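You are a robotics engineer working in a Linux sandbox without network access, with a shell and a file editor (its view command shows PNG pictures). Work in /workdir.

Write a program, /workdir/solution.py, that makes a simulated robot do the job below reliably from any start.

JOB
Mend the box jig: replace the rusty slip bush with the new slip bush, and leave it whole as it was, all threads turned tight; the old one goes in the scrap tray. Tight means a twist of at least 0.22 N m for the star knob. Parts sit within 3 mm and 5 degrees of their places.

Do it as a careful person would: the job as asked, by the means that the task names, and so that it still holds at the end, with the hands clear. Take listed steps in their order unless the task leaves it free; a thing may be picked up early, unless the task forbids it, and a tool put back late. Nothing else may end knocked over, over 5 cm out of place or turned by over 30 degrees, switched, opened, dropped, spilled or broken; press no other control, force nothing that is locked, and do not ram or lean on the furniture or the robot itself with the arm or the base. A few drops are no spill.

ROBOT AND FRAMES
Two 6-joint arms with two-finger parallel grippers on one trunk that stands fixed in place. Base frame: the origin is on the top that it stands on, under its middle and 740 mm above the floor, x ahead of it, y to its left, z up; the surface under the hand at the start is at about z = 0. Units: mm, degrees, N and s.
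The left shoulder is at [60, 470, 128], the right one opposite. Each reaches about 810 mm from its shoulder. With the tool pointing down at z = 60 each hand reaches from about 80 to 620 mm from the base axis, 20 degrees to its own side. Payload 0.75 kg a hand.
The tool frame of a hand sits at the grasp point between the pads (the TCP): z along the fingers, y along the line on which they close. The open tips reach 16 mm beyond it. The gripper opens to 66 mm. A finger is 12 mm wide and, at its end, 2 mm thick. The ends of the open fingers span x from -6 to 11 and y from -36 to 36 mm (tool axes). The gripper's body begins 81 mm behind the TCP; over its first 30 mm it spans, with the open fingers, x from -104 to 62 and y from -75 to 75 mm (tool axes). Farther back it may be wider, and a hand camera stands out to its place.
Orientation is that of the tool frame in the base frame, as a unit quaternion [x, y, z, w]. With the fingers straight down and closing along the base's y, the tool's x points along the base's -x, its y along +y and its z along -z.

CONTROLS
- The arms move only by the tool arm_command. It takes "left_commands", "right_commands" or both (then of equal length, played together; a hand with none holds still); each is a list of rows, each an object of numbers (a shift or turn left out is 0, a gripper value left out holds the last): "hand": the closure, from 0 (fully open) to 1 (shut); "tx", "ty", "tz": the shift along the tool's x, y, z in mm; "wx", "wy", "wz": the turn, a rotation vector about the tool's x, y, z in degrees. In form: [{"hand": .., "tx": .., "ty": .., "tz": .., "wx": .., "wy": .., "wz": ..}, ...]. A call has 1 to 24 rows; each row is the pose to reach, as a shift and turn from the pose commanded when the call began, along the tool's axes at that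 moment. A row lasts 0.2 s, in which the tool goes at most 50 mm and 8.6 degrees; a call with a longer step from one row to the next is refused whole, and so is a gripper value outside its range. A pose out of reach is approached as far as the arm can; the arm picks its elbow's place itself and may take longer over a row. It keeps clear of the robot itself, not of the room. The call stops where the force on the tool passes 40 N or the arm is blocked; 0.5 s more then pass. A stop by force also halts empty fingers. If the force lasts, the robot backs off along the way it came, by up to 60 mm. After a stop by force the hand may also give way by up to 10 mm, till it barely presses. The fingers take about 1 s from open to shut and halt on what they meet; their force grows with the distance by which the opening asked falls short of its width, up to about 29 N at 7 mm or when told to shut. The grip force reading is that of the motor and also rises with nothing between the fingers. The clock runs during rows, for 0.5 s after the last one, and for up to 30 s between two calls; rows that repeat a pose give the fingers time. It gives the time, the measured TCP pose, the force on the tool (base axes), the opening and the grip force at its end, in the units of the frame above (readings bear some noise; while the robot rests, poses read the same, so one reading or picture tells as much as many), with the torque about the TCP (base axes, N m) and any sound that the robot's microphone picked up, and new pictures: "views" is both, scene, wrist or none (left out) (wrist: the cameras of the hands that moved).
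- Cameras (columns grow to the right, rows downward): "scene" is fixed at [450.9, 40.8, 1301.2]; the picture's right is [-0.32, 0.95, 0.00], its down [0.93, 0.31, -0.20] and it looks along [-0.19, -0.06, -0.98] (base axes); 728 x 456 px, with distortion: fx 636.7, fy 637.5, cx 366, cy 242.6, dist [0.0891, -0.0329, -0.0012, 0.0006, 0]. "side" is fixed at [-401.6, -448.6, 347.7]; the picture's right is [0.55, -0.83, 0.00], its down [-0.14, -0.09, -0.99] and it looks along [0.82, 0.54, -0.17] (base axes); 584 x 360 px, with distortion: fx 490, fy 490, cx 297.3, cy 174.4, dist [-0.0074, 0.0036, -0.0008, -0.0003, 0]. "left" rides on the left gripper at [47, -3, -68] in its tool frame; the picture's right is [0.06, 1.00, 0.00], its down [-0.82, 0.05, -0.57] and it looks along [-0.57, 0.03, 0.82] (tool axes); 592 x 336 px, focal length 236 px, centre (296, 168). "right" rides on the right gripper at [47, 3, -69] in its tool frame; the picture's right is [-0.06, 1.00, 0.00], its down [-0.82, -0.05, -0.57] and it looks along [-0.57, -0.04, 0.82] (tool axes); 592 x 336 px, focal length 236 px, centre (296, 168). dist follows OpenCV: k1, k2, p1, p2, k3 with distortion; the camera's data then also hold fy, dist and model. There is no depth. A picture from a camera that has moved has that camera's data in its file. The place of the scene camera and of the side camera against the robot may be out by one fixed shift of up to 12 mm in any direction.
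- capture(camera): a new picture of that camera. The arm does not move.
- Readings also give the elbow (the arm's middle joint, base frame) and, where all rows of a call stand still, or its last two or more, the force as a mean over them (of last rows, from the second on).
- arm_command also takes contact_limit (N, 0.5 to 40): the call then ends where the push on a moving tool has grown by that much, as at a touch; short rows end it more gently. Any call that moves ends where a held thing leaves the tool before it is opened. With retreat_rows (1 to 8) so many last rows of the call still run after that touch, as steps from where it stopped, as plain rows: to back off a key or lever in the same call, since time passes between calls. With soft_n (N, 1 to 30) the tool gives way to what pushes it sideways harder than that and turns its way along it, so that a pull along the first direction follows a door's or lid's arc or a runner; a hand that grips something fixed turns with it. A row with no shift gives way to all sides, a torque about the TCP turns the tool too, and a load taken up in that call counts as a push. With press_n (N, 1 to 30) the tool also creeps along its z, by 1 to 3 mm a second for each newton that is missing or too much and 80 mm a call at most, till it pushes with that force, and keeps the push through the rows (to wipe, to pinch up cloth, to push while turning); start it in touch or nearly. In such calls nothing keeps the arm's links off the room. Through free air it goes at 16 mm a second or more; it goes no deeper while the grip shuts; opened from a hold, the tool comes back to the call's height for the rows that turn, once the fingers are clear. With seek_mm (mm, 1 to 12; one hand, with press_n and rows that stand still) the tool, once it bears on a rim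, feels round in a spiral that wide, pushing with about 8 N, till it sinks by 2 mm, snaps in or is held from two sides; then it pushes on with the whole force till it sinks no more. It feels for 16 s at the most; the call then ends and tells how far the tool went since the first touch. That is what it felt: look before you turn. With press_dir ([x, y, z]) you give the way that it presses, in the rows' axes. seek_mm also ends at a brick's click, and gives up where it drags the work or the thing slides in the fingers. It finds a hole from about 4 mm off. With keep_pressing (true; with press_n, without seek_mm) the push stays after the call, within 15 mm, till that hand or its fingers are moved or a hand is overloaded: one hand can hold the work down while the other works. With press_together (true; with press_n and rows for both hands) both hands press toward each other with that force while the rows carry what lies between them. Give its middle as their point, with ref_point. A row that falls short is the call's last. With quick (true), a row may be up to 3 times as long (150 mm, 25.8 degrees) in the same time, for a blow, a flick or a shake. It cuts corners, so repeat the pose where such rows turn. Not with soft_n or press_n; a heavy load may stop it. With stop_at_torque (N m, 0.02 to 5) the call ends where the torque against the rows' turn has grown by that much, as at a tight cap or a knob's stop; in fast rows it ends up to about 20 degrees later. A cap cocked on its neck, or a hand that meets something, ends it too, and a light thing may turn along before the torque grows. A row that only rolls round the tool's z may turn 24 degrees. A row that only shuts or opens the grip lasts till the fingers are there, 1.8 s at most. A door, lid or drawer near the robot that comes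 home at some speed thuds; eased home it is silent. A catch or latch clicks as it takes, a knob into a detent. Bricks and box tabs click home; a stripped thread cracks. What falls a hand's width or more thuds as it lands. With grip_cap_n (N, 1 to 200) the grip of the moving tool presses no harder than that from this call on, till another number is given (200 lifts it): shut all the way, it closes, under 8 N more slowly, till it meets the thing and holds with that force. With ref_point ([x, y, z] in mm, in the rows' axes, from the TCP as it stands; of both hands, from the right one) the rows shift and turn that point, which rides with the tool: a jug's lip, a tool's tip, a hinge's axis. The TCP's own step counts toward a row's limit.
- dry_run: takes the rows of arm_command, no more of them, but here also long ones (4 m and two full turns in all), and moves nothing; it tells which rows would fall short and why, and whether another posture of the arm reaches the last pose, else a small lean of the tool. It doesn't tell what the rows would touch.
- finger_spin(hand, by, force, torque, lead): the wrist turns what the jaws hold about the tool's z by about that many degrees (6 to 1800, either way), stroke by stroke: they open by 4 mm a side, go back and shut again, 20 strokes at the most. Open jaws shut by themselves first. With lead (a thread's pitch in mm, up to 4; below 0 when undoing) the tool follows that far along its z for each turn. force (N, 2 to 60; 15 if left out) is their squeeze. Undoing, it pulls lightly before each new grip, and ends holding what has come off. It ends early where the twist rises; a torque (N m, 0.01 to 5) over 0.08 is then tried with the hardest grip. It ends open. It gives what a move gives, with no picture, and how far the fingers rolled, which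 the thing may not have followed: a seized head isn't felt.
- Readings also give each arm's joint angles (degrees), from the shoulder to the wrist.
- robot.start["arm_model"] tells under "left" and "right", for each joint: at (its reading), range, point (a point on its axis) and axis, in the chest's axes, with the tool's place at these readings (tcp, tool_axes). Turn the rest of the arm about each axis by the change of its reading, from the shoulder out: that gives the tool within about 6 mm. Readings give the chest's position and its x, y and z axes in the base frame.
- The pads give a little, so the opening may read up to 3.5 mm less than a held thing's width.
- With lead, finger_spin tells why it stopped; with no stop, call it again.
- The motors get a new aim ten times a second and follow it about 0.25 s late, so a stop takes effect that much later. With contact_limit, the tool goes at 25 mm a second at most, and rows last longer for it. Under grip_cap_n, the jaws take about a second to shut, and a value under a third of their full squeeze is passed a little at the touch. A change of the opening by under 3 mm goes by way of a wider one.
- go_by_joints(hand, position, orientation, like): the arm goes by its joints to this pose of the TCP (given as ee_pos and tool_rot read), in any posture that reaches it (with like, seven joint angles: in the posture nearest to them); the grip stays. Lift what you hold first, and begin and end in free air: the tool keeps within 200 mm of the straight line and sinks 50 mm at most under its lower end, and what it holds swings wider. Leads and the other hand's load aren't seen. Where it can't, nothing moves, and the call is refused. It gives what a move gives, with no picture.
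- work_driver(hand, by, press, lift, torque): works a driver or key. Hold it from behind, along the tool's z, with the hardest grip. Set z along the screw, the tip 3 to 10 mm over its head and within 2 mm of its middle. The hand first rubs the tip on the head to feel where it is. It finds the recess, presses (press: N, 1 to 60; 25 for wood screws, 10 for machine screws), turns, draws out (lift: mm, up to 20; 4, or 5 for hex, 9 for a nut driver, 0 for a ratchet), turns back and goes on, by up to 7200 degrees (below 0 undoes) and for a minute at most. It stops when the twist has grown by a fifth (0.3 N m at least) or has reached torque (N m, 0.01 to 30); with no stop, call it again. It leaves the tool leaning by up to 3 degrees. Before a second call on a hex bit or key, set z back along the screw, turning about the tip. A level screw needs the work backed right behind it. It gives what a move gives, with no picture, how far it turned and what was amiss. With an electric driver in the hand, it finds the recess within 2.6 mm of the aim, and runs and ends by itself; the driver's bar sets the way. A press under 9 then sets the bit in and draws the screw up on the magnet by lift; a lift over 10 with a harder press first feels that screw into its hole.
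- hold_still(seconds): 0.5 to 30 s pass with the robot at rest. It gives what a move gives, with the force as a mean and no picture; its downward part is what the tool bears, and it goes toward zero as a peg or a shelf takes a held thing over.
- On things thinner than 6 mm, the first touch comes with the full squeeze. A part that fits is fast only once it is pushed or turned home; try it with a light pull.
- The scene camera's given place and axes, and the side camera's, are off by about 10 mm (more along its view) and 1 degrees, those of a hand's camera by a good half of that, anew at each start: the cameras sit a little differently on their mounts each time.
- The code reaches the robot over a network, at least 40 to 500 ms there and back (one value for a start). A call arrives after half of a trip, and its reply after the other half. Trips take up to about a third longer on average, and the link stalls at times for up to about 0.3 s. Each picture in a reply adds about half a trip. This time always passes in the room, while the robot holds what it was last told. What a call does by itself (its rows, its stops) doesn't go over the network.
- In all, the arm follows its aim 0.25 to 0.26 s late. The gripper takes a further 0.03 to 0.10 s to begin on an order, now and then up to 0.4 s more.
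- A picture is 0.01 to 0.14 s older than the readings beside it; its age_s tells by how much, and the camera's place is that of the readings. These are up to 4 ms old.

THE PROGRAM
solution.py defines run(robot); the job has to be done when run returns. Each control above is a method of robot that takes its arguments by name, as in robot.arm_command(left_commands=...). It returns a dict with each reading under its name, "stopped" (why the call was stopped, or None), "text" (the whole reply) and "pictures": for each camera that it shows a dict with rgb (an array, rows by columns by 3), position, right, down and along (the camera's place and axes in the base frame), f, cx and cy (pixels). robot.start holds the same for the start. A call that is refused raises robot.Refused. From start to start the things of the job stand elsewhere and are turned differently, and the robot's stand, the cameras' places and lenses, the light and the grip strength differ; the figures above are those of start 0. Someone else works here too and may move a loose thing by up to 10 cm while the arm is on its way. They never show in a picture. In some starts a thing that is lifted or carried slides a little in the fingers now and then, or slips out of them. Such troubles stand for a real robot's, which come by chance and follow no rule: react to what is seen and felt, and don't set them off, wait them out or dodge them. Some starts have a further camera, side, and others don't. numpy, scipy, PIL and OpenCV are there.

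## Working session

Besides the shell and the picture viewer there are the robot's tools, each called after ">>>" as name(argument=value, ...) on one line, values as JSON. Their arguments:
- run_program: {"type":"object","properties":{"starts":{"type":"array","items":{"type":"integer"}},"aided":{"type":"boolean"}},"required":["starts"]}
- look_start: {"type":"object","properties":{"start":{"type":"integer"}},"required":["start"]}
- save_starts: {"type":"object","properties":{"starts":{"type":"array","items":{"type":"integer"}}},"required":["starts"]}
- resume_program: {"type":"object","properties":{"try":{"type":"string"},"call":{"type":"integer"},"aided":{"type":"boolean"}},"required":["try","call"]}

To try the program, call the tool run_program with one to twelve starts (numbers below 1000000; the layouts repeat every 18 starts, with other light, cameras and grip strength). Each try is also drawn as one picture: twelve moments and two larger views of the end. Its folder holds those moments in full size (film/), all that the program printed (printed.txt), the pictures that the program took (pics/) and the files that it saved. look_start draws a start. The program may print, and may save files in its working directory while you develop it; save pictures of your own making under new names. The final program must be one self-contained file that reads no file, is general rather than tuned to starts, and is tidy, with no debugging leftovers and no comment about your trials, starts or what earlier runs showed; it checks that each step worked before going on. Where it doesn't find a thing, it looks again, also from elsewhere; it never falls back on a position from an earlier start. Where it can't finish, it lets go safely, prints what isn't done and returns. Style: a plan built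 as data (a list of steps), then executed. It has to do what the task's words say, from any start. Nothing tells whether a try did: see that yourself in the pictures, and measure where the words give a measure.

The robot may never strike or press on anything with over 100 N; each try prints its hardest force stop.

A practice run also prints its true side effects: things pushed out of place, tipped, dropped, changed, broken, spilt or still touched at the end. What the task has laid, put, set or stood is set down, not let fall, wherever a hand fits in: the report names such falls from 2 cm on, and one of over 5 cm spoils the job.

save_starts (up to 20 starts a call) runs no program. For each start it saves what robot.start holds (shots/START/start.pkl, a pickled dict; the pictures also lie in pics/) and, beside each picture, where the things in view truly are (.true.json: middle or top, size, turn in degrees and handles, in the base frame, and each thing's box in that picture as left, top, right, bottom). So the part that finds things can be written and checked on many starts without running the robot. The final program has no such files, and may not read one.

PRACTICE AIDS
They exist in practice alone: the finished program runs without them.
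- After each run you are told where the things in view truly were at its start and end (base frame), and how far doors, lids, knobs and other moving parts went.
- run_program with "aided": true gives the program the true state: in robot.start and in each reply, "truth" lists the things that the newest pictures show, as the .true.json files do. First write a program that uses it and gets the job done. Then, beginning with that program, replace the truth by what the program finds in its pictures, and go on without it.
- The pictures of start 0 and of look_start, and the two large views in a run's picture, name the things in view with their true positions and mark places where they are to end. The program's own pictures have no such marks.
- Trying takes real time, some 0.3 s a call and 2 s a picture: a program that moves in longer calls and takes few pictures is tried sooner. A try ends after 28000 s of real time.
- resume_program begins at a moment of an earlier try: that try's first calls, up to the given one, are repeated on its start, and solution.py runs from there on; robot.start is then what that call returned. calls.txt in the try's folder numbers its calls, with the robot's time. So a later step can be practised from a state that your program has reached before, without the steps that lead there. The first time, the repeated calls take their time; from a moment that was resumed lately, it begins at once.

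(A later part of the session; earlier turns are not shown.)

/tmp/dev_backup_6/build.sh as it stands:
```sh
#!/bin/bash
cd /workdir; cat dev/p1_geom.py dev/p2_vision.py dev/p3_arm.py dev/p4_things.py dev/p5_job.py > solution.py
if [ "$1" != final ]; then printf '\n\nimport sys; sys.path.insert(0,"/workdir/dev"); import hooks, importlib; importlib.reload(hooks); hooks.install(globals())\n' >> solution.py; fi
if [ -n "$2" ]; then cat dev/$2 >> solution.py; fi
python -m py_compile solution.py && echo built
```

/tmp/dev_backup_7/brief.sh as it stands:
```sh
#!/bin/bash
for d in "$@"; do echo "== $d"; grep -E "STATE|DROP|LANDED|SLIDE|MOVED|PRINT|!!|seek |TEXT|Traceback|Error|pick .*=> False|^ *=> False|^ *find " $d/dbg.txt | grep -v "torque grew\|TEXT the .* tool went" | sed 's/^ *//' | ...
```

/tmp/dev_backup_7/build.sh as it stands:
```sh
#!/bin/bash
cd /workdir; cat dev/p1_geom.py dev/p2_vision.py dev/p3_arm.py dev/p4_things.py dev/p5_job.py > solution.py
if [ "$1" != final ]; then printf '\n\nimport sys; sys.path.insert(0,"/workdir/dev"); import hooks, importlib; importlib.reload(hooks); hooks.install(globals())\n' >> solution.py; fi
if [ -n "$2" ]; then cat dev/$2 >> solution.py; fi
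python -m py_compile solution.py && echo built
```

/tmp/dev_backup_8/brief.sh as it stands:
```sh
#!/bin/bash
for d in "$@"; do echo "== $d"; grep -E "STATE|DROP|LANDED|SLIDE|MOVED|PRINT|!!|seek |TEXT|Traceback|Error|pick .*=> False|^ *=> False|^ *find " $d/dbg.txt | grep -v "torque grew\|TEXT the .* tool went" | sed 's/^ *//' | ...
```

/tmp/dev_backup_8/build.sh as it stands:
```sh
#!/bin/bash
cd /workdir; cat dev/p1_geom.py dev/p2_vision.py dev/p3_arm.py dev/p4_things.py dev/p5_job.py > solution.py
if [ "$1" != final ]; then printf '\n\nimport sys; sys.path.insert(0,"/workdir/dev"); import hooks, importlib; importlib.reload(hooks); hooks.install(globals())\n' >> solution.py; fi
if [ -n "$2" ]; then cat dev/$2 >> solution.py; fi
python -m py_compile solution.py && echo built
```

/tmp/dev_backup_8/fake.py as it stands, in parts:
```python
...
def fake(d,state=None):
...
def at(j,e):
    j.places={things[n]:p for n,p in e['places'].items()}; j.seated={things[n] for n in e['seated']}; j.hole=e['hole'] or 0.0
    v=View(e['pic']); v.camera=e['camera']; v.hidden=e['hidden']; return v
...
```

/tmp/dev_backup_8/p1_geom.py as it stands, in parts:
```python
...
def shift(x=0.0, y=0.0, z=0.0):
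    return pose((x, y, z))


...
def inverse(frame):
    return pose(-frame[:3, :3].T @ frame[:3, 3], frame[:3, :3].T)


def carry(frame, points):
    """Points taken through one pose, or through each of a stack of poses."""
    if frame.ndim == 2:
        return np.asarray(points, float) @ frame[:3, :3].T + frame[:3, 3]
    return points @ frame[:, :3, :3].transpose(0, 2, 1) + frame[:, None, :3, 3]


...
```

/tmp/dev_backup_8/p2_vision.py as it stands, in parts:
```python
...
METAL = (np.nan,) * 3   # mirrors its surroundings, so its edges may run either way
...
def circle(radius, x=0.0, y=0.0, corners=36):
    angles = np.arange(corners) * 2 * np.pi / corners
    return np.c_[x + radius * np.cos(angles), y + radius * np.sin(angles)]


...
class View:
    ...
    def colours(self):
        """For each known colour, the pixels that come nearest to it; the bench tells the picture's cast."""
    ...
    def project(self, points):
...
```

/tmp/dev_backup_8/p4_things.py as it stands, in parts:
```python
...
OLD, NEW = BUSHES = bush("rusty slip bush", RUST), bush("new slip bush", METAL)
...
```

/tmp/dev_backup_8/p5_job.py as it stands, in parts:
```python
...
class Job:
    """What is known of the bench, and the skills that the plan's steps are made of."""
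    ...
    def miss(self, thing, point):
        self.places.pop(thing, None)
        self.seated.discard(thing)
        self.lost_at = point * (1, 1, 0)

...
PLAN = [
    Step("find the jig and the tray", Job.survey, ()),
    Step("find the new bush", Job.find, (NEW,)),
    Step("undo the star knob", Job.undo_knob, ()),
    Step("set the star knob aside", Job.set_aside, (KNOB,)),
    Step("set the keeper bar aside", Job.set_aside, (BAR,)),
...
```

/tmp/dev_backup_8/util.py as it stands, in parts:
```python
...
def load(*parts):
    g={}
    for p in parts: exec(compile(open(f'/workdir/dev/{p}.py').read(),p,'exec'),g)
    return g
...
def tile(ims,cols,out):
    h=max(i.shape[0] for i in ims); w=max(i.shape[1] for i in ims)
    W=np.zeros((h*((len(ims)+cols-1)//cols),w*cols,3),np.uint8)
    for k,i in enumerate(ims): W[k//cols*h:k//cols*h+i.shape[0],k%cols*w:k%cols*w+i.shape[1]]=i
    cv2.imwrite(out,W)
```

View /tmp/m.png

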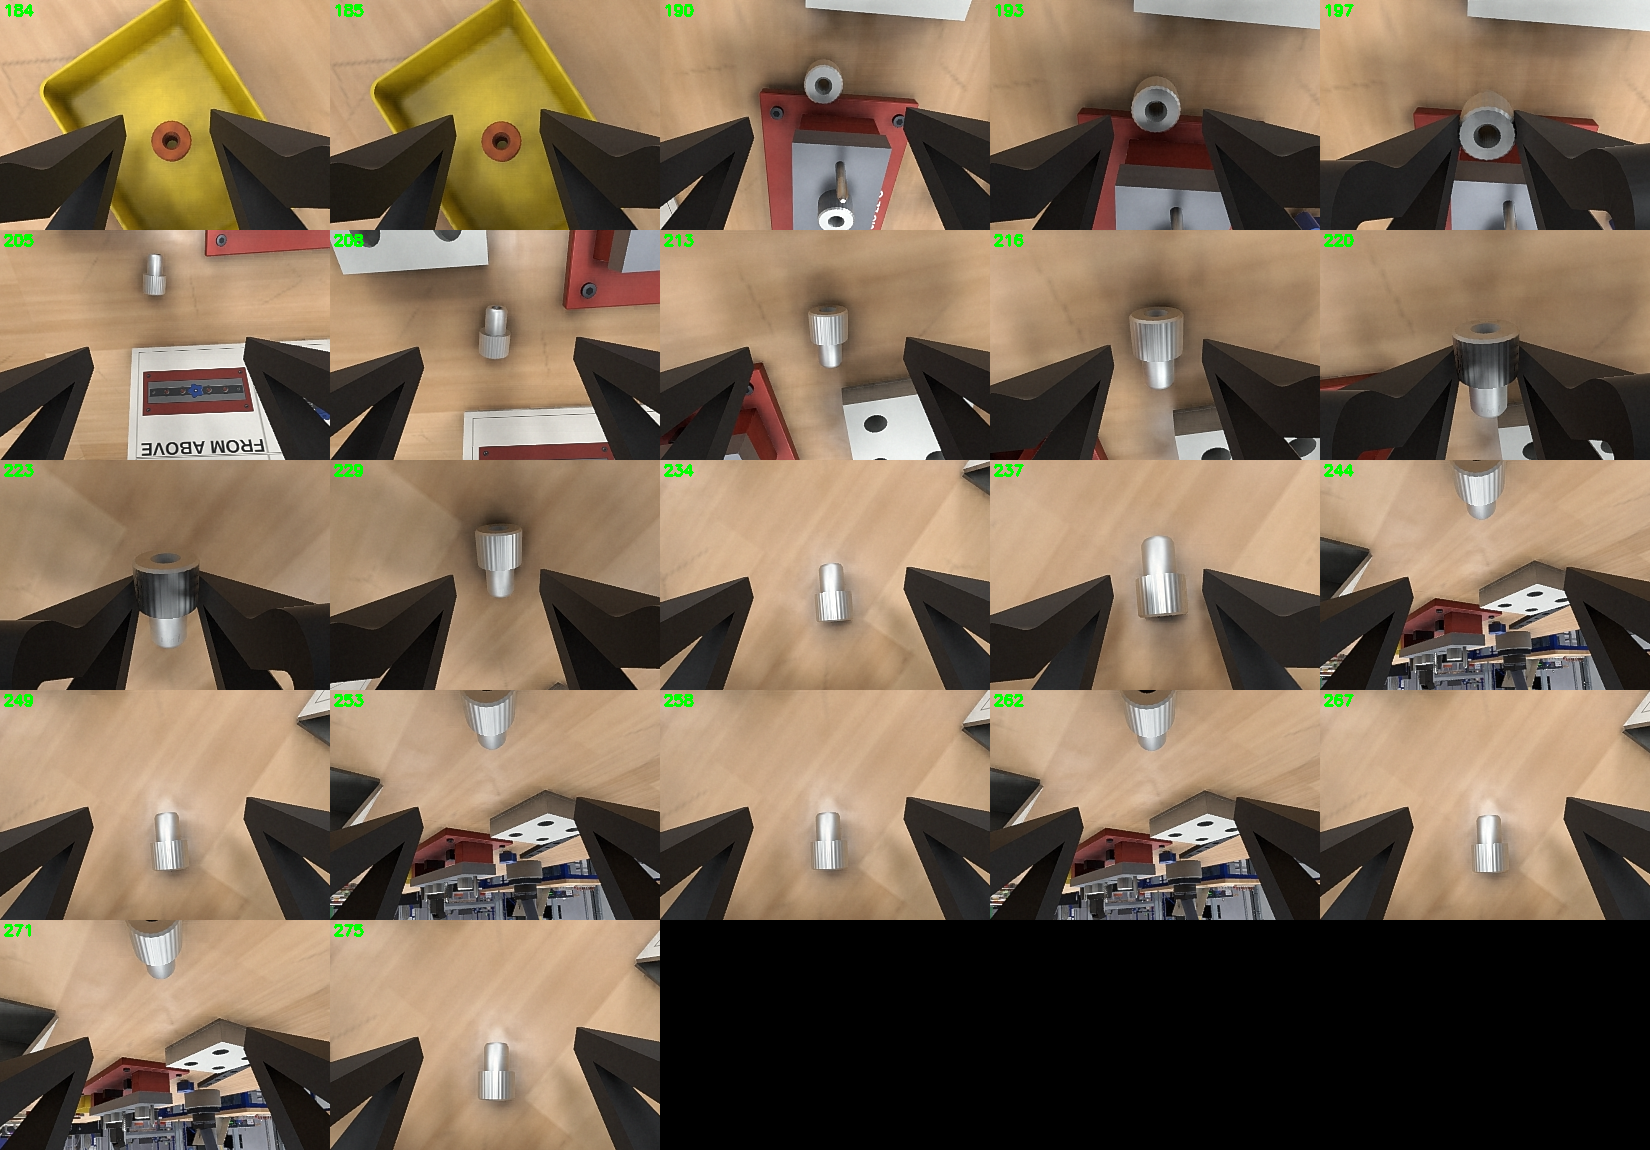

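>>> run_program(starts=[3011], aided=true)

```text
start 3011: the program ran to its end; ended at 622 s after 259 calls; force stops 0; side effects: none; picture: runs/048_start3011/film.png
truly, at the start (base frame, mm): slip bush middle [272.0, 2.0, 62.0], turned -90.0 degrees; slip bush middle [272.0, -38.0, 62.0], turned -90.0 degrees; new slip bush middle [285.0, -215.0, 18.0], turned 98.0 degrees; slip bush middle [272.0, -142.0, 62.0], turned -90.0 degrees; keeper bar middle [272.0, -70.0, 85.0], turned -90.0 degrees; star knob middle [272.0, -70.0, 102.0], turned -90.0 degrees; rusty slip bush middle [272.0, -102.0, 62.0], turned -90.0 degrees; scrap tray top [242.0, 200.0, 4.0], turned -90.0 degrees; scrap tray middle [242.0, 200.0, 18.0], turned -90.0 degrees; leaflet middle [526.0, -80.0, 133.0], turned -91.0 degrees
truly, at the end (base frame, mm): slip bush middle [272.0, 2.0, 62.0], turned -90.0 degrees; slip bush middle [272.0, -38.0, 62.0], turned -90.0 degrees; new slip bush middle [272.0, -102.0, 62.0], turned 58.0 degrees; slip bush middle [272.0, -142.0, 62.0], turned -90.0 degrees; keeper bar middle [273.0, -71.0, 85.0], turned -90.0 degrees; star knob middle [272.0, -70.0, 102.0], turned 103.0 degrees; rusty slip bush middle [241.0, 200.0, 22.0], turned -132.0 degrees; scrap tray top [242.0, 201.0, 4.0], turned -90.0 degrees; dust cap middle [378.0, 585.0, 9.0], turned 0.0 degrees; cream clamp block middle [373.0, 694.0, 8.0], turned -90.0 degrees; brown clamp block middle [373.0, 748.0, 12.0], turned -90.0 degrees; black clamp block middle [373.0, 802.0, 9.0], turned -90.0 degrees; scrap tray middle [242.0, 201.0, 18.0], turned -90.0 degrees
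Trying to fit the new bush: no hand can get at the new slip bush.
The jig is mended.
```

```bash
cd /workdir; cat dev/p3_arm.py; cat dev/xr.py; sed -n '196,215p' runs/047_start3011/calls.txt | tr '\n' ';'; ls runs/048_start3011/*.pkl; dev/brief.sh runs/048_start3011 | tail -22
```

```text
# ---------------------------------------------------------------- arms

JOINTS = [0, 1, 3, 4, 5, 6]     # the third of the seven readings is no joint
FULL_OPENING = 66.0
ROW_NAMES = ("tx", "ty", "tz", "wx", "wy", "wz")


class Trouble(Exception):
    """A step did not come off."""


class Lost(Trouble):
    """A thing is nowhere to be seen, so that another attempt is of no use."""


def pointing_down(position, yaw=0.0):
    """Fingers down; at yaw 0 they close along y, and the camera is on the robot's side."""
    return pose(position, turn(Z, yaw)[:3, :3] @ np.diag([-1.0, 1.0, -1.0]))


def fell_short(reply):
    """Why a call did not reach its last row, or None."""
    return reply["stopped"] or ("out of reach" if "out of reach" in reply["text"] else None)


def finger_edges(opening):
    """The outline of both fingers near their tips, as the hand's camera sees it."""
    points, tangents = [], []
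    for side in (-1, 1):
        corners = np.array([(13.34, 12.27, -8.7), (8.66, 0.32, 16.3), (-1.13, -0.14, 15.2), (-10.39, 2.46, -9.8)])
        corners = (corners + Y * opening / 2) * (1, side, 1)
        for a, b, shares in zip(corners, corners[1:], (np.linspace(0, 0.9, 30), np.linspace(0.15, 0.85, 10),
                                                        np.linspace(0.08, 1.2, 30))):
            points.append(a + (b - a) * shares[:, None])
            tangents.append(np.tile(unit(b - a) * side, (len(shares), 1)))
    points = np.concatenate(points)
    return Edges(points, np.concatenate(tangents), np.tile(-unit(np.ones(3)), (len(points), 1)))


FINGER_HULL = np.array([(8.7, 0, 16.3), (8.7, 0.5, 16.3), (-1.1, 0, 15.2), (13.3, 12.3, -8.7), (-10.4, 2.4, -9.8),
                        (17, 22, -28), (-20, 5, -36), (20, 60, -42), (-20, 60, -42)])


class Arm:
    """One arm: its kinematics, the play in its joints, and where its tool truly is."""

    def __init__(self, link, side):
        self.link, self.side = link, side
        model, chest = link.last["arm_model"][side], np.array(link.last["chest position"])
        self.home = pose(model["tcp"] + chest, Rotation.from_matrix(np.transpose(model["tool_axes"])).as_matrix())
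        self.signs = np.r_[np.ones(5), np.sign(self.home[:3, 2] @ model["axis"][-1])]   # the roll counts clockwise
        self.zero, self.ranges = np.array(model["at"])[JOINTS] * self.signs, np.array(model["range"])[JOINTS]
        self.points = np.array(model["point"])[JOINTS] + chest
        self.axes = unit(np.array(model["axis"])[JOINTS]) * self.signs[:, None]
        self.shoulder = self.points[1]
        self.aim = None                     # the pose last commanded, while that is known
        self.closure = 0.0
        self.way = np.zeros(6)              # the way in which each joint last went
        self.play_trim = np.zeros((2, 6))
        self.error = np.zeros(9)            # of the six joint readings and of the arm's place
        self.error_spread = np.diag(np.array([1.5, 1, 1, 2.5, 2.5, 2.5, 15, 15, 4]) ** 2)
        self.calibrated = False
        self.mount = None                   # the camera in the tool's frame

    # Readings

    @property
    def reading(self):
        last = self.link.last
        return pose(last[self.side + "_ee_pos"], Rotation.from_quat(last[self.side + "_tool_rot"]).as_matrix())

    @property
    def joints(self):
        return self.solve(self.reading, np.array(self.link.last[self.side + "_joint angles"])[JOINTS] * self.signs)

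    @property
    def opening(self):
        return self.link.last[self.side + "_opening"]

    @property
    def torque(self):
        """The twist against a clockwise roll, the wrist's friction included."""
        return -self.reading[:3, 2] @ self.link.last[self.side + "_torque"]

    @property
    def upthrust(self):
        return self.link.last[self.side + "_wrist_force"][2]

    @property
    def tool(self):
        return self.true_pose(self.joints)

    # Kinematics

    def forward(self, joints):
        """The tool's pose, and how it changes with each joint."""
        rotations = Rotation.from_rotvec(self.axes * (joints - self.zero)[:, None], degrees=True).as_matrix()
        frame, axes, points = np.eye(4), [], []
        for axis, point, rotation in zip(self.axes, self.points, rotations):
            axes.append(frame[:3, :3] @ axis)
            points.append(carry(frame, point))
            frame = frame @ pose(point - rotation @ point, rotation)
        frame = frame @ self.home
        return frame, np.r_[np.radians(np.cross(axes, frame[:3, 3] - points)).T, np.transpose(axes)]

    def true_pose(self, joints):
        return shift(*self.error[6:]) @ self.forward(joints + self.error[:6])[0]

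    def solve(self, goal, joints):
        joints = np.array(joints, float)
        for _ in range(40):
            frame, slopes = self.forward(joints)
            change = np.linalg.solve(slopes.T @ slopes + 1e-5 * np.eye(6), slopes.T @ gap(goal, frame))
            joints += change / max(1, np.abs(change).max() / 15)
            if np.abs(change).max() < 1e-3:
                break
        return joints

    def joints_for(self, goal, seed):
        return self.solve(shift(*-self.error[6:]) @ goal, seed + self.error[:6]) - self.error[:6]

    def to_wrist(self, goal):
        return carry(goal, (0, 0, -200)) - self.shoulder - self.error[6:]

    def elbow_room(self, goal):
        """By how much a pose keeps clear of the space round the arm's foot, into which the arm will not go."""
        return norm(carry(goal, (0, 0, -60)) - self.shoulder - self.error[6:] + 98 * Z) - 190

    def strain(self, goal):
        """By how much a pose is too far from the shoulder, or too close to its foot, to be taken with ease."""
        return max(0, norm(self.to_wrist(lifted(goal, 30))) - 555, 3 * (12 - self.elbow_room(goal)))

    def posture_for(self, goal, spare=5):
        """The joints, elbow up and forearm unrolled, that reach a true pose with room to spare."""
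        away = self.to_wrist(goal)
        past_post = norm(self.shoulder[:2] + np.linspace(0, 1, 30)[:, None] * away[:2]).min()
        if norm(away) > 603 - spare or norm(away[:2]) < 105 + 5 * spare or past_post < 50 + 2 * spare:
            return None
        waist = np.degrees(np.arctan2(away[1], away[0])) * self.axes[0, 2]
        straight = self.forward(np.array([waist, 10, 85, 0, 85, 0]))[0]
        roll = untwist(inverse(straight) @ goal)[5]
        joints = self.joints_for(goal, np.array([waist, 10, 85, 0, 85, roll]))
        joints[5] = wrapped(joints[5])
        inside = (joints > self.ranges[:, 0] + spare) & (joints < self.ranges[:, 1] - spare)
        return joints if inside.all() and joints[4] > 10 and norm(gap(goal, self.true_pose(joints))) < 0.5 else None

    def within_reach(self, goal):
        """The pose, drawn towards the shoulder if it is too far off."""
        for _ in range(60):
            away = self.to_wrist(goal)
            if norm(away) < 594:
                break
            goal = shift(*-3 * unit(away * (1, 1, 0))) @ goal
        return goal

    def line(self, start, end, pace):
        """Poses on the straight line between two postures, each with a posture close to it."""
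        first, last = self.true_pose(start)[:3, 3], self.true_pose(end)[:3, 3]
        count = int(max(norm(last - first) / pace, np.abs(end - start).max() / 7.5)) + 1
        for share in np.arange(1, count + 1) / count:
            blend = start + share * (end - start)
            yield pose(first + share * (last - first), self.true_pose(blend)[:3, :3]), blend

    def path_through(self, goals, pace):
        """Joint postures along straight lines, the wrist rolling the way that its range allows."""
        path = [self.joints]
        for goal in goals:
            end = self.posture_for(goal, spare=1)
            if end is None:
                raise Trouble(f"a place is out of the {self.side} hand's reach")
            path += [self.joints_for(*step) for step in self.line(path[-1], end, pace)]
        return path

    def learn_pose(self, true_tool, spread):
        """Update the errors of the readings from a tool pose that a picture shows, with its spread in tool axes."""
        self.error_spread += np.diag(np.array([0.1] * 6 + [0.7] * 3) ** 2)
        slopes = np.c_[self.forward(self.joints + self.error[:6])[1], np.eye(6)[:, :3]]
        axes = np.kron(np.eye(2), true_tool[:3, :3])
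        noise = axes @ spread @ axes.T + np.diag(np.array([0.12] * 3 + [0.1] * 3) ** 2)
        gain = self.error_spread @ slopes.T @ np.linalg.inv(slopes @ self.error_spread @ slopes.T + noise)
        self.error += gain @ gap(true_tool, self.tool)
        self.error_spread -= gain @ slopes @ self.error_spread

    # Motion

    def lead(self, joints, way):
        """How far a command must lie beyond the joints to move them that way; 0 is at rest."""
        reach = norm(self.forward(joints)[0][:2, 3] - self.shoulder[:2])
        back, forth = self.play_trim + [(-0.12, -0.0055 * reach, -0.9, -0.1, -0.3, -0.2),
                                        (0.18, 0.0, 0.05, 0.1, 0.35, 0.3)]
        return (back + forth) / 2 + way * (forth - back) / 2

    def slack_aim(self):
        """The command under which the arm rests where it is, and presses on nothing."""
        joints = self.joints
        return self.forward(joints + self.lead(joints, 0))[0]

    def take_aim(self):
        """Learn the commanded pose, by commanding the one at which the arm rests."""
        aim = self.slack_aim()
        try:
            self.link.call("go_by_joints", hand=self.side, position=aim[:3, 3].tolist(),
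                           orientation=Rotation.from_matrix(aim[:3, :3]).as_quat().tolist(),
                           like=list(self.link.last[self.side + "_joint angles"]))
        except Trouble:
            aim = self.reading
        self.aim, self.way = aim, np.zeros(6)

    def send(self, aims, **options):
        """Command a run of poses; tells whether it went through without a stop."""
        poses, last = [], self.aim
        for aim in aims:
            step = gap(aim, last)
            count = int(max(norm(step[:3]) / 48, norm(step[3:]) / 8.4)) + 1
            poses += [moved(last, step * k / count) for k in range(1, count + 1)]
            last = aim
        for first in range(0, len(poses), 24):
            part = poses[first:first + 24]
            rows = [dict(zip(ROW_NAMES, untwist(inverse(self.aim) @ p).tolist()), hand=self.closure) for p in part]
            reply = self.link.call("arm_command", **{self.side + "_commands": rows}, **options)
            self.aim = part[-1]
            if fell_short(reply):
                self.aim = None
                return False
        return True

    def move(self, *goals, pace=35.0, free=True, **options):
        """Take the tool in straight lines through true poses, leading each joint by its play."""
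        if self.aim is None:
            self.take_aim()
        path = self.path_through(goals, pace)
        aims, mark = [], path[0]
        for joints in path[1:]:
            going = np.abs(joints - mark) > (0.02, 0.04, 0.06, 0.08, 0.08, 0.15)
            self.way, mark = np.where(going, np.sign(joints - mark), self.way), np.where(going, joints, mark)
            aims.append(self.forward(joints + self.lead(joints, self.way))[0])
        if not self.send(aims + aims[-1:], **options):
            return False
        if free and norm(gap(goals[-1], self.tool)[:3]) < 5:
            short = np.clip(path[-1] - self.joints, -0.5, 0.5)
            self.play_trim = np.clip(self.play_trim + 0.25 * short * np.array([self.way < 0, self.way > 0]), -0.6, 0.6)
        return True

    def settle(self, goal, within, pace=12.0):
        """Move, and correct until the tool rests close to the goal; tells whether the way was free."""
        for _ in range(4):
            if not self.move(goal, pace=pace) or self.bears_above(goal):
                return False
            miss = gap(goal, self.tool)
            if norm(miss[:2]) < within and abs(miss[2]) < 2.5 * within and norm(miss[3:]) < 1:
                break
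        return True

    def relax(self):
        if self.aim is None:
            self.take_aim()
        self.way = np.zeros(6)
        self.send([self.slack_aim()] * 2)

    def bears_above(self, goal):
        return self.tool[2, 3] > goal[2, 3] + 2.5 and self.upthrust > 7 or self.upthrust > 15

    def roll(self, angle, pace=24.0, advance=0.0, **options):
        """Turn the wrist about the fingers' axis, clockwise as seen from behind them."""
        if self.aim is None:
            self.take_aim()
        count = min(24, int(abs(angle) / pace) + 1)
        rows = [dict(wz=angle * k / count, tz=advance * k / count, hand=self.closure) for k in range(1, count + 1)]
        reply = self.link.call("arm_command", **{self.side + "_commands": rows + rows[-1:][:24 - count]}, **options)
        self.aim = None if fell_short(reply) else self.aim @ turn(Z, angle) @ shift(z=advance)
        return not fell_short(reply)

    def seek(self, force):
        """Feel round for a hole under the part in the hand, and push it in."""
        down = (self.tool[:3, :3].T @ -Z).tolist()
        self.link.call("arm_command", **{self.side + "_commands": [dict(hand=self.closure)] * 3},
                       press_n=force, press_dir=down, seek_mm=3)
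        self.aim = None

    def set_fingers(self, opening, **options):
        if self.aim is None:
            self.take_aim()
        self.closure = float(np.clip(1 - opening / FULL_OPENING, 0, 1))
        self.send([self.aim] * 2, **options)

    # Sight

    def look(self):
        """A new picture from this hand, with its camera's true pose and the fingers masked."""
        view = View(self.link.call("capture", camera=self.side)["pictures"][self.side])
        if self.mount is not None:
            view.camera = self.tool @ self.mount
            for side in (-1, 1):
                hull = (FINGER_HULL + Y * self.opening / 2) * (1, side, 1)
                pixels = view.project(carry(inverse(self.mount), hull))
                pixels = np.clip(pixels[np.isfinite(pixels).all(1)], -9000, 9000)
                cv2.fillConvexPoly(view.hidden, cv2.convexHull(np.round(pixels).astype(np.int32)), 1)
            view.hidden = cv2.dilate(view.hidden, np.ones((7, 7), np.uint8))
        return view

    def find_mount(self):
        """Work out how the camera sits on the hand from where it sees the fingertips."""
        view, edges = self.look(), finger_edges(self.opening)
        tool = inverse(view.camera) @ self.reading
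        frames = tool @ twists(grid(span(16, 1.6), span(12, 1.5), span(18, 2), [0], [0], [0]))
        fit = view.fit(lambda _: edges, frames[view.rank(edges, frames, 2.5).argmax()],
                       (6, 6, 6, 0.5, 0.5, 0.5), (6, 4, 2.5, 1.5))
        if fit.support > 0.85:
            self.mount = inverse(fit.pose)
        return self.mount is not None


class Link:
    """The robot, with its latest readings."""

    def __init__(self, robot):
        self.robot, self.last = robot, dict(robot.start)

    def call(self, name, **arguments):
        try:
            reply = getattr(self.robot, name)(**arguments)
        except self.robot.Refused as refusal:
            raise Trouble(f"{name} was refused: {refusal}") from refusal
        self.last.update(reply)
        return reply
RESUME=('/workdir/runs/025_start44/state_8_192.pkl', 8)
del PLAN[-2:]
196 485.2 s arm_command;197 487.1 s arm_command;198 487.4 s capture;199 489.6 s arm_command;200 491.0 s arm_command;201 492.9 s arm_command;202 498.4 s arm_command;203 504.5 s arm_command;204 505.9 s arm_command;205 506.3 s capture;206 511.8 s arm_command;207 517.8 s arm_command;208 519.0 s arm_command;209 519.4 s capture;210 525.1 s arm_command;211 531.3 s arm_command;212 532.5 s arm_command;213 532.9 s capture;214 538.8 s arm_command;215 544.8 s arm_command;runs/048_start3011/log.pkl
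runs/048_start3011/state_0_0.pkl
runs/048_start3011/state_10_199.pkl
runs/048_start3011/state_11_257.pkl
runs/048_start3011/state_1_5.pkl
runs/048_start3011/state_2_12.pkl
runs/048_start3011/state_3_72.pkl
runs/048_start3011/state_4_80.pkl
runs/048_start3011/state_5_95.pkl
runs/048_start3011/state_6_98.pkl
runs/048_start3011/state_7_121.pkl
runs/048_start3011/state_7_126.pkl
runs/048_start3011/state_8_159.pkl
runs/048_start3011/state_9_181.pkl
STATE 1 after call 5 real 11 cpu 3 clock 8.7
find new slip bush 
STATE 2 after call 12 real 35 cpu 13 clock 29.1
MOVED star knob [  0.   0. 110.] -> [  0.  -1. 116.] tilt 0 call 70
STATE 3 after call 72 real 178 cpu 16 clock 187.3
STATE 4 after call 80 real 196 cpu 17 clock 200.8
STATE 5 after call 95 real 233 cpu 20 clock 229.8
STATE 6 after call 98 real 240 cpu 20 clock 236.9
STATE 7 after call 121 real 305 cpu 29 clock 289.4
!! nudge Trouble('no hand can get at the new slip bush')
!! fetch Trouble('no hand can get at the new slip bush')
!! fit Trouble('no hand can get at the new slip bush')
PRINT Trying to fit the new bush: no hand can get at the new slip bush.
STATE 7 after call 126 real 329 cpu 37 clock 309.8
find new slip bush 
=> False [-284.5   79.9   11.7  -25.8   90.1] TRUE ([13.0, -145.0, 18.0], 98.0, 0)
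=> False [-236.2   38.4   -0.2   -0.3    0. ] TRUE ([13.0, -145.0, 18.0], 98.0, 0)
STATE 8 after call 159 real 428 cpu 60 clock 387.3
STATE 9 after call 181 real 473 cpu 62 clock 422.2
STATE 10 after call 199 real 521 cpu 64 clock 459.1
STATE 11 after call 257 real 714 cpu 67 clock 616.3
PRINT The jig is mended.
```

```bash
cd /workdir; awk '/STATE 1 /,/STATE 2 /' runs/048_start3011/dbg.txt | grep -vE "^ *(travel|move|learn|set_fingers)" | sed -E 's/^ *//; s/ +/ /g' | cut -c1-200; echo; awk '/STATE 7 after call 121/,/STATE 8 /' runs/048_start3011/dbg.txt | grep -E "choose|search|=> |track|pic " | grep -v "move \|set_fing" | sed -E 's/^ *//; s/ +/ /g' | cut -c1-200 | head -30; cat dev/ov.py; sed -n '168,197p' runs/047_start3011/calls.txt | tr '\n' ';'
```

```text
STATE 1 after call 5 real 11 cpu 3 clock 8.7
find new slip bush 
overview 
search new slip bush ((0.45,[-245.3 93.3 11.9 -50.2 90. ]),(0.37,[ 128.8 -636.6 11.8 10.6 89.9]))
stand_over [26.69 24.47 11.89] 102 
pic 0 #7
find_mount => True
pic 1 #9
sight new slip bush 0 
pic 2 #12
fit look (0.31, 62)
fit look (0.49, 83)
track new slip bush (0.12,[-240.2 101.3 11.7 -59.8 90. ])
search new slip bush ((0.56,[-225.3 130.1 12. -86.9 90. ]),(0.32,[-251.2 79. 12.5 -175.6 90. ]))
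=> True [-225.3 130.1 12. -86.9 90. ] TRUE ([13.0, -145.0, 18.0], 98.0, 0)
STATE 2 after call 12 real 35 cpu 13 clock 29.1

choose new slip bush ([-152.4 135.9 0. 0.6 0. ],[-119.1 103.2 0. 0.6 0. ],[-197.5 144.4 0. 0.6 0. ],[-163.9 84.8 0. 0.6 0. ]..) 48.00 => None
choose new slip bush ([-219.5 144.8 12. -1.2 90. ],[-189.2 199.5 12. -46.2 90. ]) 48.00 => 13.1 left tool v[-224.1 130.3 16.5 103.8 38.6]
pic 26 #124
find_mount => True
pic 27 #126
choose new slip bush ([-152.4 135.9 0. 0.6 0. ],[-125. 97.2 0. 0.6 0. ],[-197.4 138.4 0. 0.6 0. ],[-170. 93.7 0. 0.6 0. ]..) 48.00 => None
choose new slip bush ([-219.4 138.8 12. -1.2 90. ]) 48.00 => None
pic 28 #129
search new slip bush ((0.42,[-284.5 79.9 11.7 -25.8 90.1]),(0.38,[-236.2 38.4 -0.2 -0.3 0. ]))
pic 29 #132
track new slip bush (0.26,[-286.8 70.7 11.9 -19.5 90.1])
search new slip bush ((0.39,[-223.9 -0.9 12. 88.1 90. ]),(0.29,[-286.9 70.8 12. -17.7 90. ]))
=> False [-284.5 79.9 11.7 -25.8 90.1] TRUE ([13.0, -145.0, 18.0], 98.0, 0)
pic 30 #135
track new slip bush (0.11,[-229.4 36.8 -0.4 -0.8 0.1])
search new slip bush ((0.28,[-234.6 36.1 12.2 -89.9 90. ]),(0.23,[-322.1 54.1 12. 74.4 90.1]))
=> False [-236.2 38.4 -0.2 -0.3 0. ] TRUE ([13.0, -145.0, 18.0], 98.0, 0)
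search new slip bush ((0.60,[ 12.9 -144.5 0.1 -7.2 0. ]),(0.43,[-245.1 93.3 11.9 -54.2 90. ]))
pic 31 #140
track new slip bush (0.67,[ 13.2 -145.1 1.8 -4.6 0.1])
=> True [ 13.2 -145.1 1.8 -4.6 0.1] TRUE ([13.0, -145.0, 18.0], 98.0, 0)
choose new slip bush ([ 0. -32. 44. 0. 0.]) 36 => 32.9 right tool v[ 12.6 -142.1 42.3 100.4 0.1]
pic 32 #143
track new slip bush (0.69,[ 13.3 -144.9 2.2 -11.5 0.1])
=> True [ 13.3 -144.9 2.2 -11.5 0.1] TRUE ([13.0, -145.0, 18.0], 98.0, 0)
pic 33 #146
track new slip bush (0.74,[ 13.3 -145.5 2.4 -12.1 0. ])
=> True [ 13.3 -145.5 2.4 -12.1 0. ] TRUE ([13.0, -145.0, 18.0], 98.0, 0)
pic 34 #150
=> held [ 2.55 -0.1 39.22 0.3 0.05 0.07] at [ 15.4 -145. 35.6 101.1 0.2] TRUE ([16.0, -144.0, 51.0], 98.0, 0)
# ov.py THING scale cols RUN:i ... : pictures with the hidden mask and the true middle marked
from fake import *
th=things[sys.argv[1]]; sc=float(sys.argv[2]); ims=[]; cache={}
for a in sys.argv[4:]:
    d,i=a.split(':'); d='/workdir/runs/'+d
    if d not in cache: cache[d]=(fake(d),pickle.load(open(d+'/log.pkl','rb')))
    j,L=cache[d]; e=L[int(i)]; v=at(j,e); im=e['pic']['rgb'][...,::-1].copy()
    cs,_=cv2.findContours(v.hidden,cv2.RETR_LIST,cv2.CHAIN_APPROX_NONE); cv2.drawContours(im,cs,-1,(0,0,255),1)
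    im=cv2.resize(im,None,fx=sc,fy=sc,interpolation=cv2.INTER_CUBIC); t=truth(j,e,th)
    if t is not None:
        p=v.project(carry(inverse(v.camera),carry(j.jig,t[0])))
        if np.isfinite(p).all(): cv2.circle(im,tuple((p*sc).astype(int)),2,(0,255,0),-1)
    if th in j.places:
        fr=inverse(v.camera)@j.places[th]; ed=v.visible_edges(th.shape,fr,v.hidden)
        for p in v.project(carry(fr,ed.points)): cv2.circle(im,tuple((p*sc).astype(int)),1,(255,0,255),-1)
    cv2.putText(im,a[-10:],(4,14),0,0.5,(0,255,0),1); ims.append(im)
tile(ims,int(sys.argv[3]),'/tmp/m.png')
168 420.8 s arm_command;169 421.1 s capture;170 428.0 s arm_command;171 429.9 s arm_command;172 430.3 s capture;173 434.2 s arm_command;174 440.3 s arm_command;175 441.3 s arm_command;176 441.6 s capture;177 443.9 s arm_command;178 445.8 s arm_command;179 446.1 s capture;180 448.1 s arm_command;181 449.8 s arm_command;182 453.0 s arm_command;183 453.3 s capture;184 458.3 s arm_command;185 458.6 s capture;186 460.8 s arm_command;187 462.9 s arm_command;188 464.1 s arm_command;189 465.6 s arm_command;190 467.6 s arm_command;191 468.0 s capture;192 473.9 s arm_command;193 479.9 s arm_command;194 482.9 s arm_command;195 483.2 s capture;196 485.2 s arm_command;197 487.1 s arm_command;
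```

```bash
cd /workdir/dev; python - <<'E'
from fake import *
d='/workdir/runs/048_start3011'; j=fake(d); L=pickle.load(open(d+'/log.pkl','rb'))
e=L[2]; v=at(j,e); im=e['pic']['rgb'][...,::-1].copy()
out=np.zeros_like(im)
for c,m in v.colours.items(): out[m]=(255,255,255) if c is METAL else c[::-1]
p=j.jig@shift(-225.3,130.1,12); px=v.project(carry(inverse(v.camera),p[:3,3])); cv2.circle(im,tuple(px.astype(int)),25,(0,255,0),1)
sc=cv2.imread(sorted(glob.glob(d+'/pics/*_scene.png'))[2])
tile([im,out,sc],3,'/tmp/m.png')
E
```

```text
(no output)
```

View /tmp/m.png

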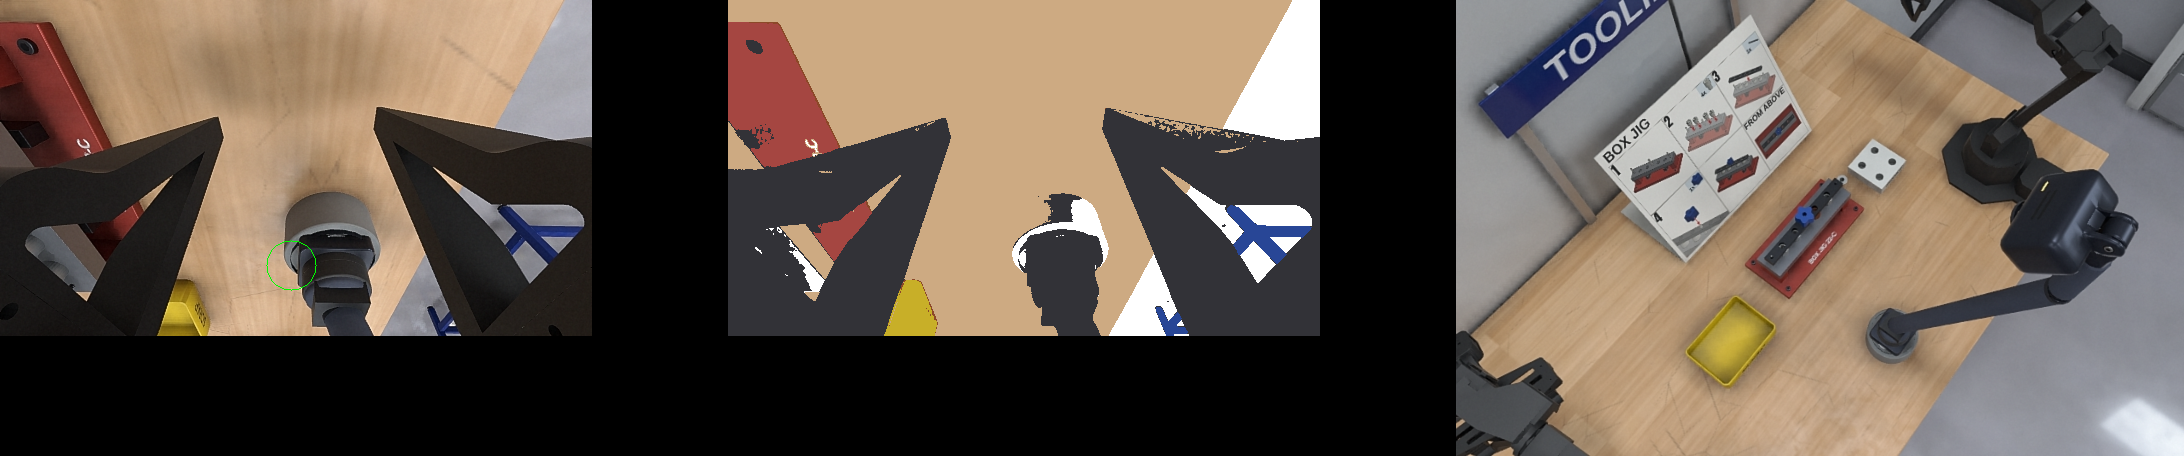

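```bash
cd /workdir/dev; cat > xr.py <<'E'
RESUME=('/workdir/runs/048_start3011/state_7_121.pkl', 7)
del PLAN[-4:]
_restore=restore
import hooks
_fit=Job.fit
def _first(j,part):
    if not S.get('once'):
        S['once']=1; S['limit']=70
        for a in j.arms: a.aim=None
        j.arm.closure=1-j.arm.opening/66
        j.miss(NEW,carry(j.jig,(404-272,-403+70,0)))
    return _fit(j,part)
PLAN[7]=PLAN[7]._replace(skill=_first)
E
./build.sh dev xr.py
```

```text
built
```

>>> resume_program(try="047_start3011", call=191, aided=true)

```text
start 3011: the program ran to its end; ended at 559 s after 48 calls; force stops 0; side effects: none; picture: runs/049_start3011/film.png
truly, at the start (base frame, mm): slip bush middle [272.0, 2.0, 62.0], turned -90.0 degrees; slip bush middle [272.0, -38.0, 62.0], turned -90.0 degrees; new slip bush middle [285.0, -215.0, 18.0], turned 98.0 degrees; slip bush middle [272.0, -142.0, 62.0], turned -90.0 degrees; keeper bar middle [272.0, -70.0, 85.0], turned -90.0 degrees; star knob middle [272.0, -70.0, 102.0], turned -90.0 degrees; rusty slip bush middle [272.0, -102.0, 62.0], turned -90.0 degrees; scrap tray top [242.0, 200.0, 4.0], turned -90.0 degrees; scrap tray middle [242.0, 200.0, 18.0], turned -90.0 degrees; leaflet middle [526.0, -80.0, 133.0], turned -91.0 degrees
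truly, at the end (base frame, mm): slip bush middle [272.0, 2.0, 62.0], turned -90.0 degrees; slip bush middle [272.0, -38.0, 62.0], turned -90.0 degrees; new slip bush middle [272.0, -102.0, 62.0], turned 83.0 degrees; slip bush middle [272.0, -142.0, 62.0], turned -90.0 degrees; keeper bar middle [130.0, -201.0, 5.0], turned -69.0 degrees; star knob middle [149.0, -107.0, 12.0], turned 73.0 degrees; rusty slip bush middle [242.0, 199.0, 22.0], turned -133.0 degrees; scrap tray top [242.0, 201.0, 4.0], turned -90.0 degrees; leaflet middle [526.0, -80.0, 133.0], turned -91.0 degrees; dust cap middle [378.0, 585.0, 9.0], turned 0.0 degrees; scrap tray middle [242.0, 201.0, 18.0], turned -90.0 degrees; cream clamp block middle [373.0, 694.0, 8.0], turned -90.0 degrees; brown clamp block middle [373.0, 748.0, 12.0], turned -90.0 degrees; black clamp block middle [373.0, 802.0, 9.0], turned -90.0 degrees
The jig is mended.
```

```bash
cd /workdir; grep -E "choose|search|=> |track|pic |move .*pace=(12|4|2)" runs/049_start3011/dbg.txt | grep -v "set_fing\|pace=25" | sed -E 's/^ *//; s/ +/ /g' | cut -c1-190 | head -40; sed -n '192,206p' runs/047_start3011/calls.txt | tr '\n' ';'; cd dev; python - <<'E'
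from util import *
ims=[cv2.imread(f'/workdir/runs/047_start3011/pics/{n}_right.png') for n in (229,234,237,244)]
tile(ims,2,'/tmp/m.png')
for n in (229,234,237,244,249,253):
    d=json.load(open(f'/workdir/runs/047_start3011/pics/{n}_right.json')); print(n,d['position'],d['along'],d['down'])
E
```

```text
move v[ 132. -333. 210. 0.6 0. ] pace=35 => #124 r v[ 133.2 -333.6 210.8 0.5 0.2] op 65.9 F[-1.1, -0.1, -2.6] Tz 0.01
pic 0 #125
search new slip bush ((0.86,[ 123.4 -314. 12. -51.9 90. ]),(0.23,[ 157. -95.3 11.7 -113.8 90. ]))
move v[ 123.4 -314. 114. 0.6 0. ] pace=35 => #127 r v[ 122.4 -313.3 113. 0.5 0.1] op 65.9 F[0.3, 0.4, 2.5] Tz -0.04
pic 1 #128
track new slip bush (0.81,[ 124.3 -317.4 12. -49.4 90. ])
=> True [ 124.3 -317.4 12. -49.4 90. ] TRUE ([132.0, -333.0, 12.0], 39.0, 90)
choose new slip bush ([ 131.6 -329.1 0. 0.6 0. ],[ 114.1 -371.3 0. 0.6 0. ],[ 168. -361.7 0. 0.6 0. ],[ 72.3 -389.7 0. 0.6 0. ]..) 48.00 => 29.7 right tool v[ 146.6 -343.5 17.1 -49.4 33. ]
move v[ 146.6 -343.5 82.1 -49.4 33. ] pace=35 => #130 r v[ 149. -344.8 83.9 -49. 32.8] op 65.9 F[-4.6, 1.7, 0.3] Tz -0.02
pic 2 #131
track new slip bush (0.91,[ 122.1 -312.4 12. -51.9 90. ])
=> True [ 122.1 -312.4 12. -51.9 90. ] TRUE ([132.0, -333.0, 12.0], 39.0, 90)
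move v[ 143.3 -339.5 41.1 -51.9 33. ] pace=12.00 => #133 r v[ 144. -340.3 41.2 -51.8 32.7] op 38.9 F[1.0, -0.8, 1.7] Tz 0.03
pic 3 #134
track new slip bush (0.80,[ 123.5 -312.6 12. -51.9 90. ])
=> True [ 123.5 -312.6 12. -51.9 90. ] TRUE ([132.0, -333.0, 12.0], 39.0, 90)
move v[ 144.7 -339.6 17.1 -51.9 33. ] pace=12.00 => #135 r v[ 144.5 -339.6 18.7 -52. 33.1] op 38.5 F[-1.7, -2.7, 7.7] Tz -0.03
move v[ 145.9 -338.4 50.5 -51.9 33.1] pace=4 free=False contact_limit=30 => #137 r v[ 147. -338.2 48. -52. 33.2] op 22.7 F[-0.4, -0.6, -3.6] Tz -0.08
pic 4 #138
=> held [24.23 -0.71 23.05 -0.15 58.98 0.71] at [ 126.3 -312.6 42. 133.9 92.2] TRUE ([135.0, -332.0, 42.0], 39.0, 90)
=> True
pic 5 #141
=> held [25.06 -0.47 21.25 0.52 57.11 0.24] at [ 131.3 -326.7 34.1 -59.7 1.7] TRUE ([129.0, -325.0, 51.0], 37.0, 3)
move v[ 129.7 -325.3 40.6 -59.4 57.1] pace=10 free=True => #142 r v[ 128.4 -323.5 40.4 -59. 56.8] op 22.7 F[0.6, 0.7, 1.9] Tz -0.1
move v[ 129.7 -325.3 29.6 -59.4 57.1] pace=2.50 free=False => #143 r v[ 130.9 -324.6 34. -60.5 57.5] op 22.7 F[-2.2, 2.2, 10.3] Tz -0.11
move v[ 131.1 -324.5 79.1 -60.7 57.6] pace=10 => #146 r v[ 131.4 -322.4 78.2 -60.9 57.1] op 36.7 F[-0.2, -1.1, -2.7] Tz 0.1
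pic 6 #147
track new slip bush (0.55,[ 131.6 -325.1 1.5 -61. 0.2])
=> True [ 131.6 -325.1 1.5 -61. 0.2] TRUE ([131.0, -327.0, 18.0], 38.0, 0)
choose new slip bush ([ 0. -32. 44. 0. 0.]) 36 => 34.5 right tool v[ 134.4 -324.3 42. 14. 0.2]
move v[ 134.4 -324.3 107. 14. 0.2] pace=35 => #149 r v[ 134.1 -325.5 106.8 14.2 0.3] op 65.9 F[4.3, 0.7, 0.2] Tz 0.0
pic 7 #150
track new slip bush (0.70,[ 132.3 -323.5 2.1 -64.7 0.3])
=> True [ 132.3 -323.5 2.1 -64.7 0.3] TRUE ([131.0, -327.0, 18.0], 38.0, 0)
move v[ 134.9 -322.6 66.6 14.3 0.3] pace=12.00 => #152 r v[ 134.4 -324.9 66.1 14.1 0.4] op 38.9 F[0.6, -0.6, 1.5] Tz 0.0
move v[ 134.9 -322.6 66.6 14.3 0.3] pace=12.00 => #153 r v[ 135.7 -324.7 66.8 14. 0.4] op 38.9 F[-4.5, -0.6, -0.6] Tz 0.02
move v[ 134.9 -322.6 66.6 14.3 0.3] pace=12.00 => #154 r v[ 132.7 -324.3 65.3 14.3 0.3] op 38.9 F[4.6, 0.8, -1.1] Tz -0.03
move v[ 134.9 -322.6 66.6 14.3 0.3] pace=12.00 => #155 r v[ 134.7 -323.1 66.9 14.2 0.2] op 38.9 F[-3.2, -0.7, 0.0] Tz 0.03
pic 8 #156
track new slip bush (0.81,[ 132.2 -323.8 3.3 -69.5 0.4])
192 473.9 s arm_command;193 479.9 s arm_command;194 482.9 s arm_command;195 483.2 s capture;196 485.2 s arm_command;197 487.1 s arm_command;198 487.4 s capture;199 489.6 s arm_command;200 491.0 s arm_command;201 492.9 s arm_command;202 498.4 s arm_command;203 504.5 s arm_command;204 505.9 s arm_command;205 506.3 s capture;206 511.8 s arm_command;229 [433.5, -437.4, 132.7] [-0.3455, 0.416, -0.8412] [-0.4955, 0.6803, 0.54]
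234 [409.7, -405.5, 157.3] [-0.0316, -0.1175, -0.9926] [0.5809, -0.8103, 0.0774]
237 [411.2, -408.7, 117.4] [-0.0289, -0.1088, -0.9937] [0.5839, -0.8087, 0.0715]
244 [459.4, -476.3, 93.9] [-0.6256, 0.7524, -0.206] [-0.0416, 0.2315, 0.9719]
249 [405.9, -395.1, 156.8] [-0.0348, -0.1143, -0.9929] [0.5772, -0.8134, 0.0735]
253 [459.3, -476.5, 93.0] [-0.6231, 0.7555, -0.2021] [-0.0385, 0.2284, 0.9728]
```

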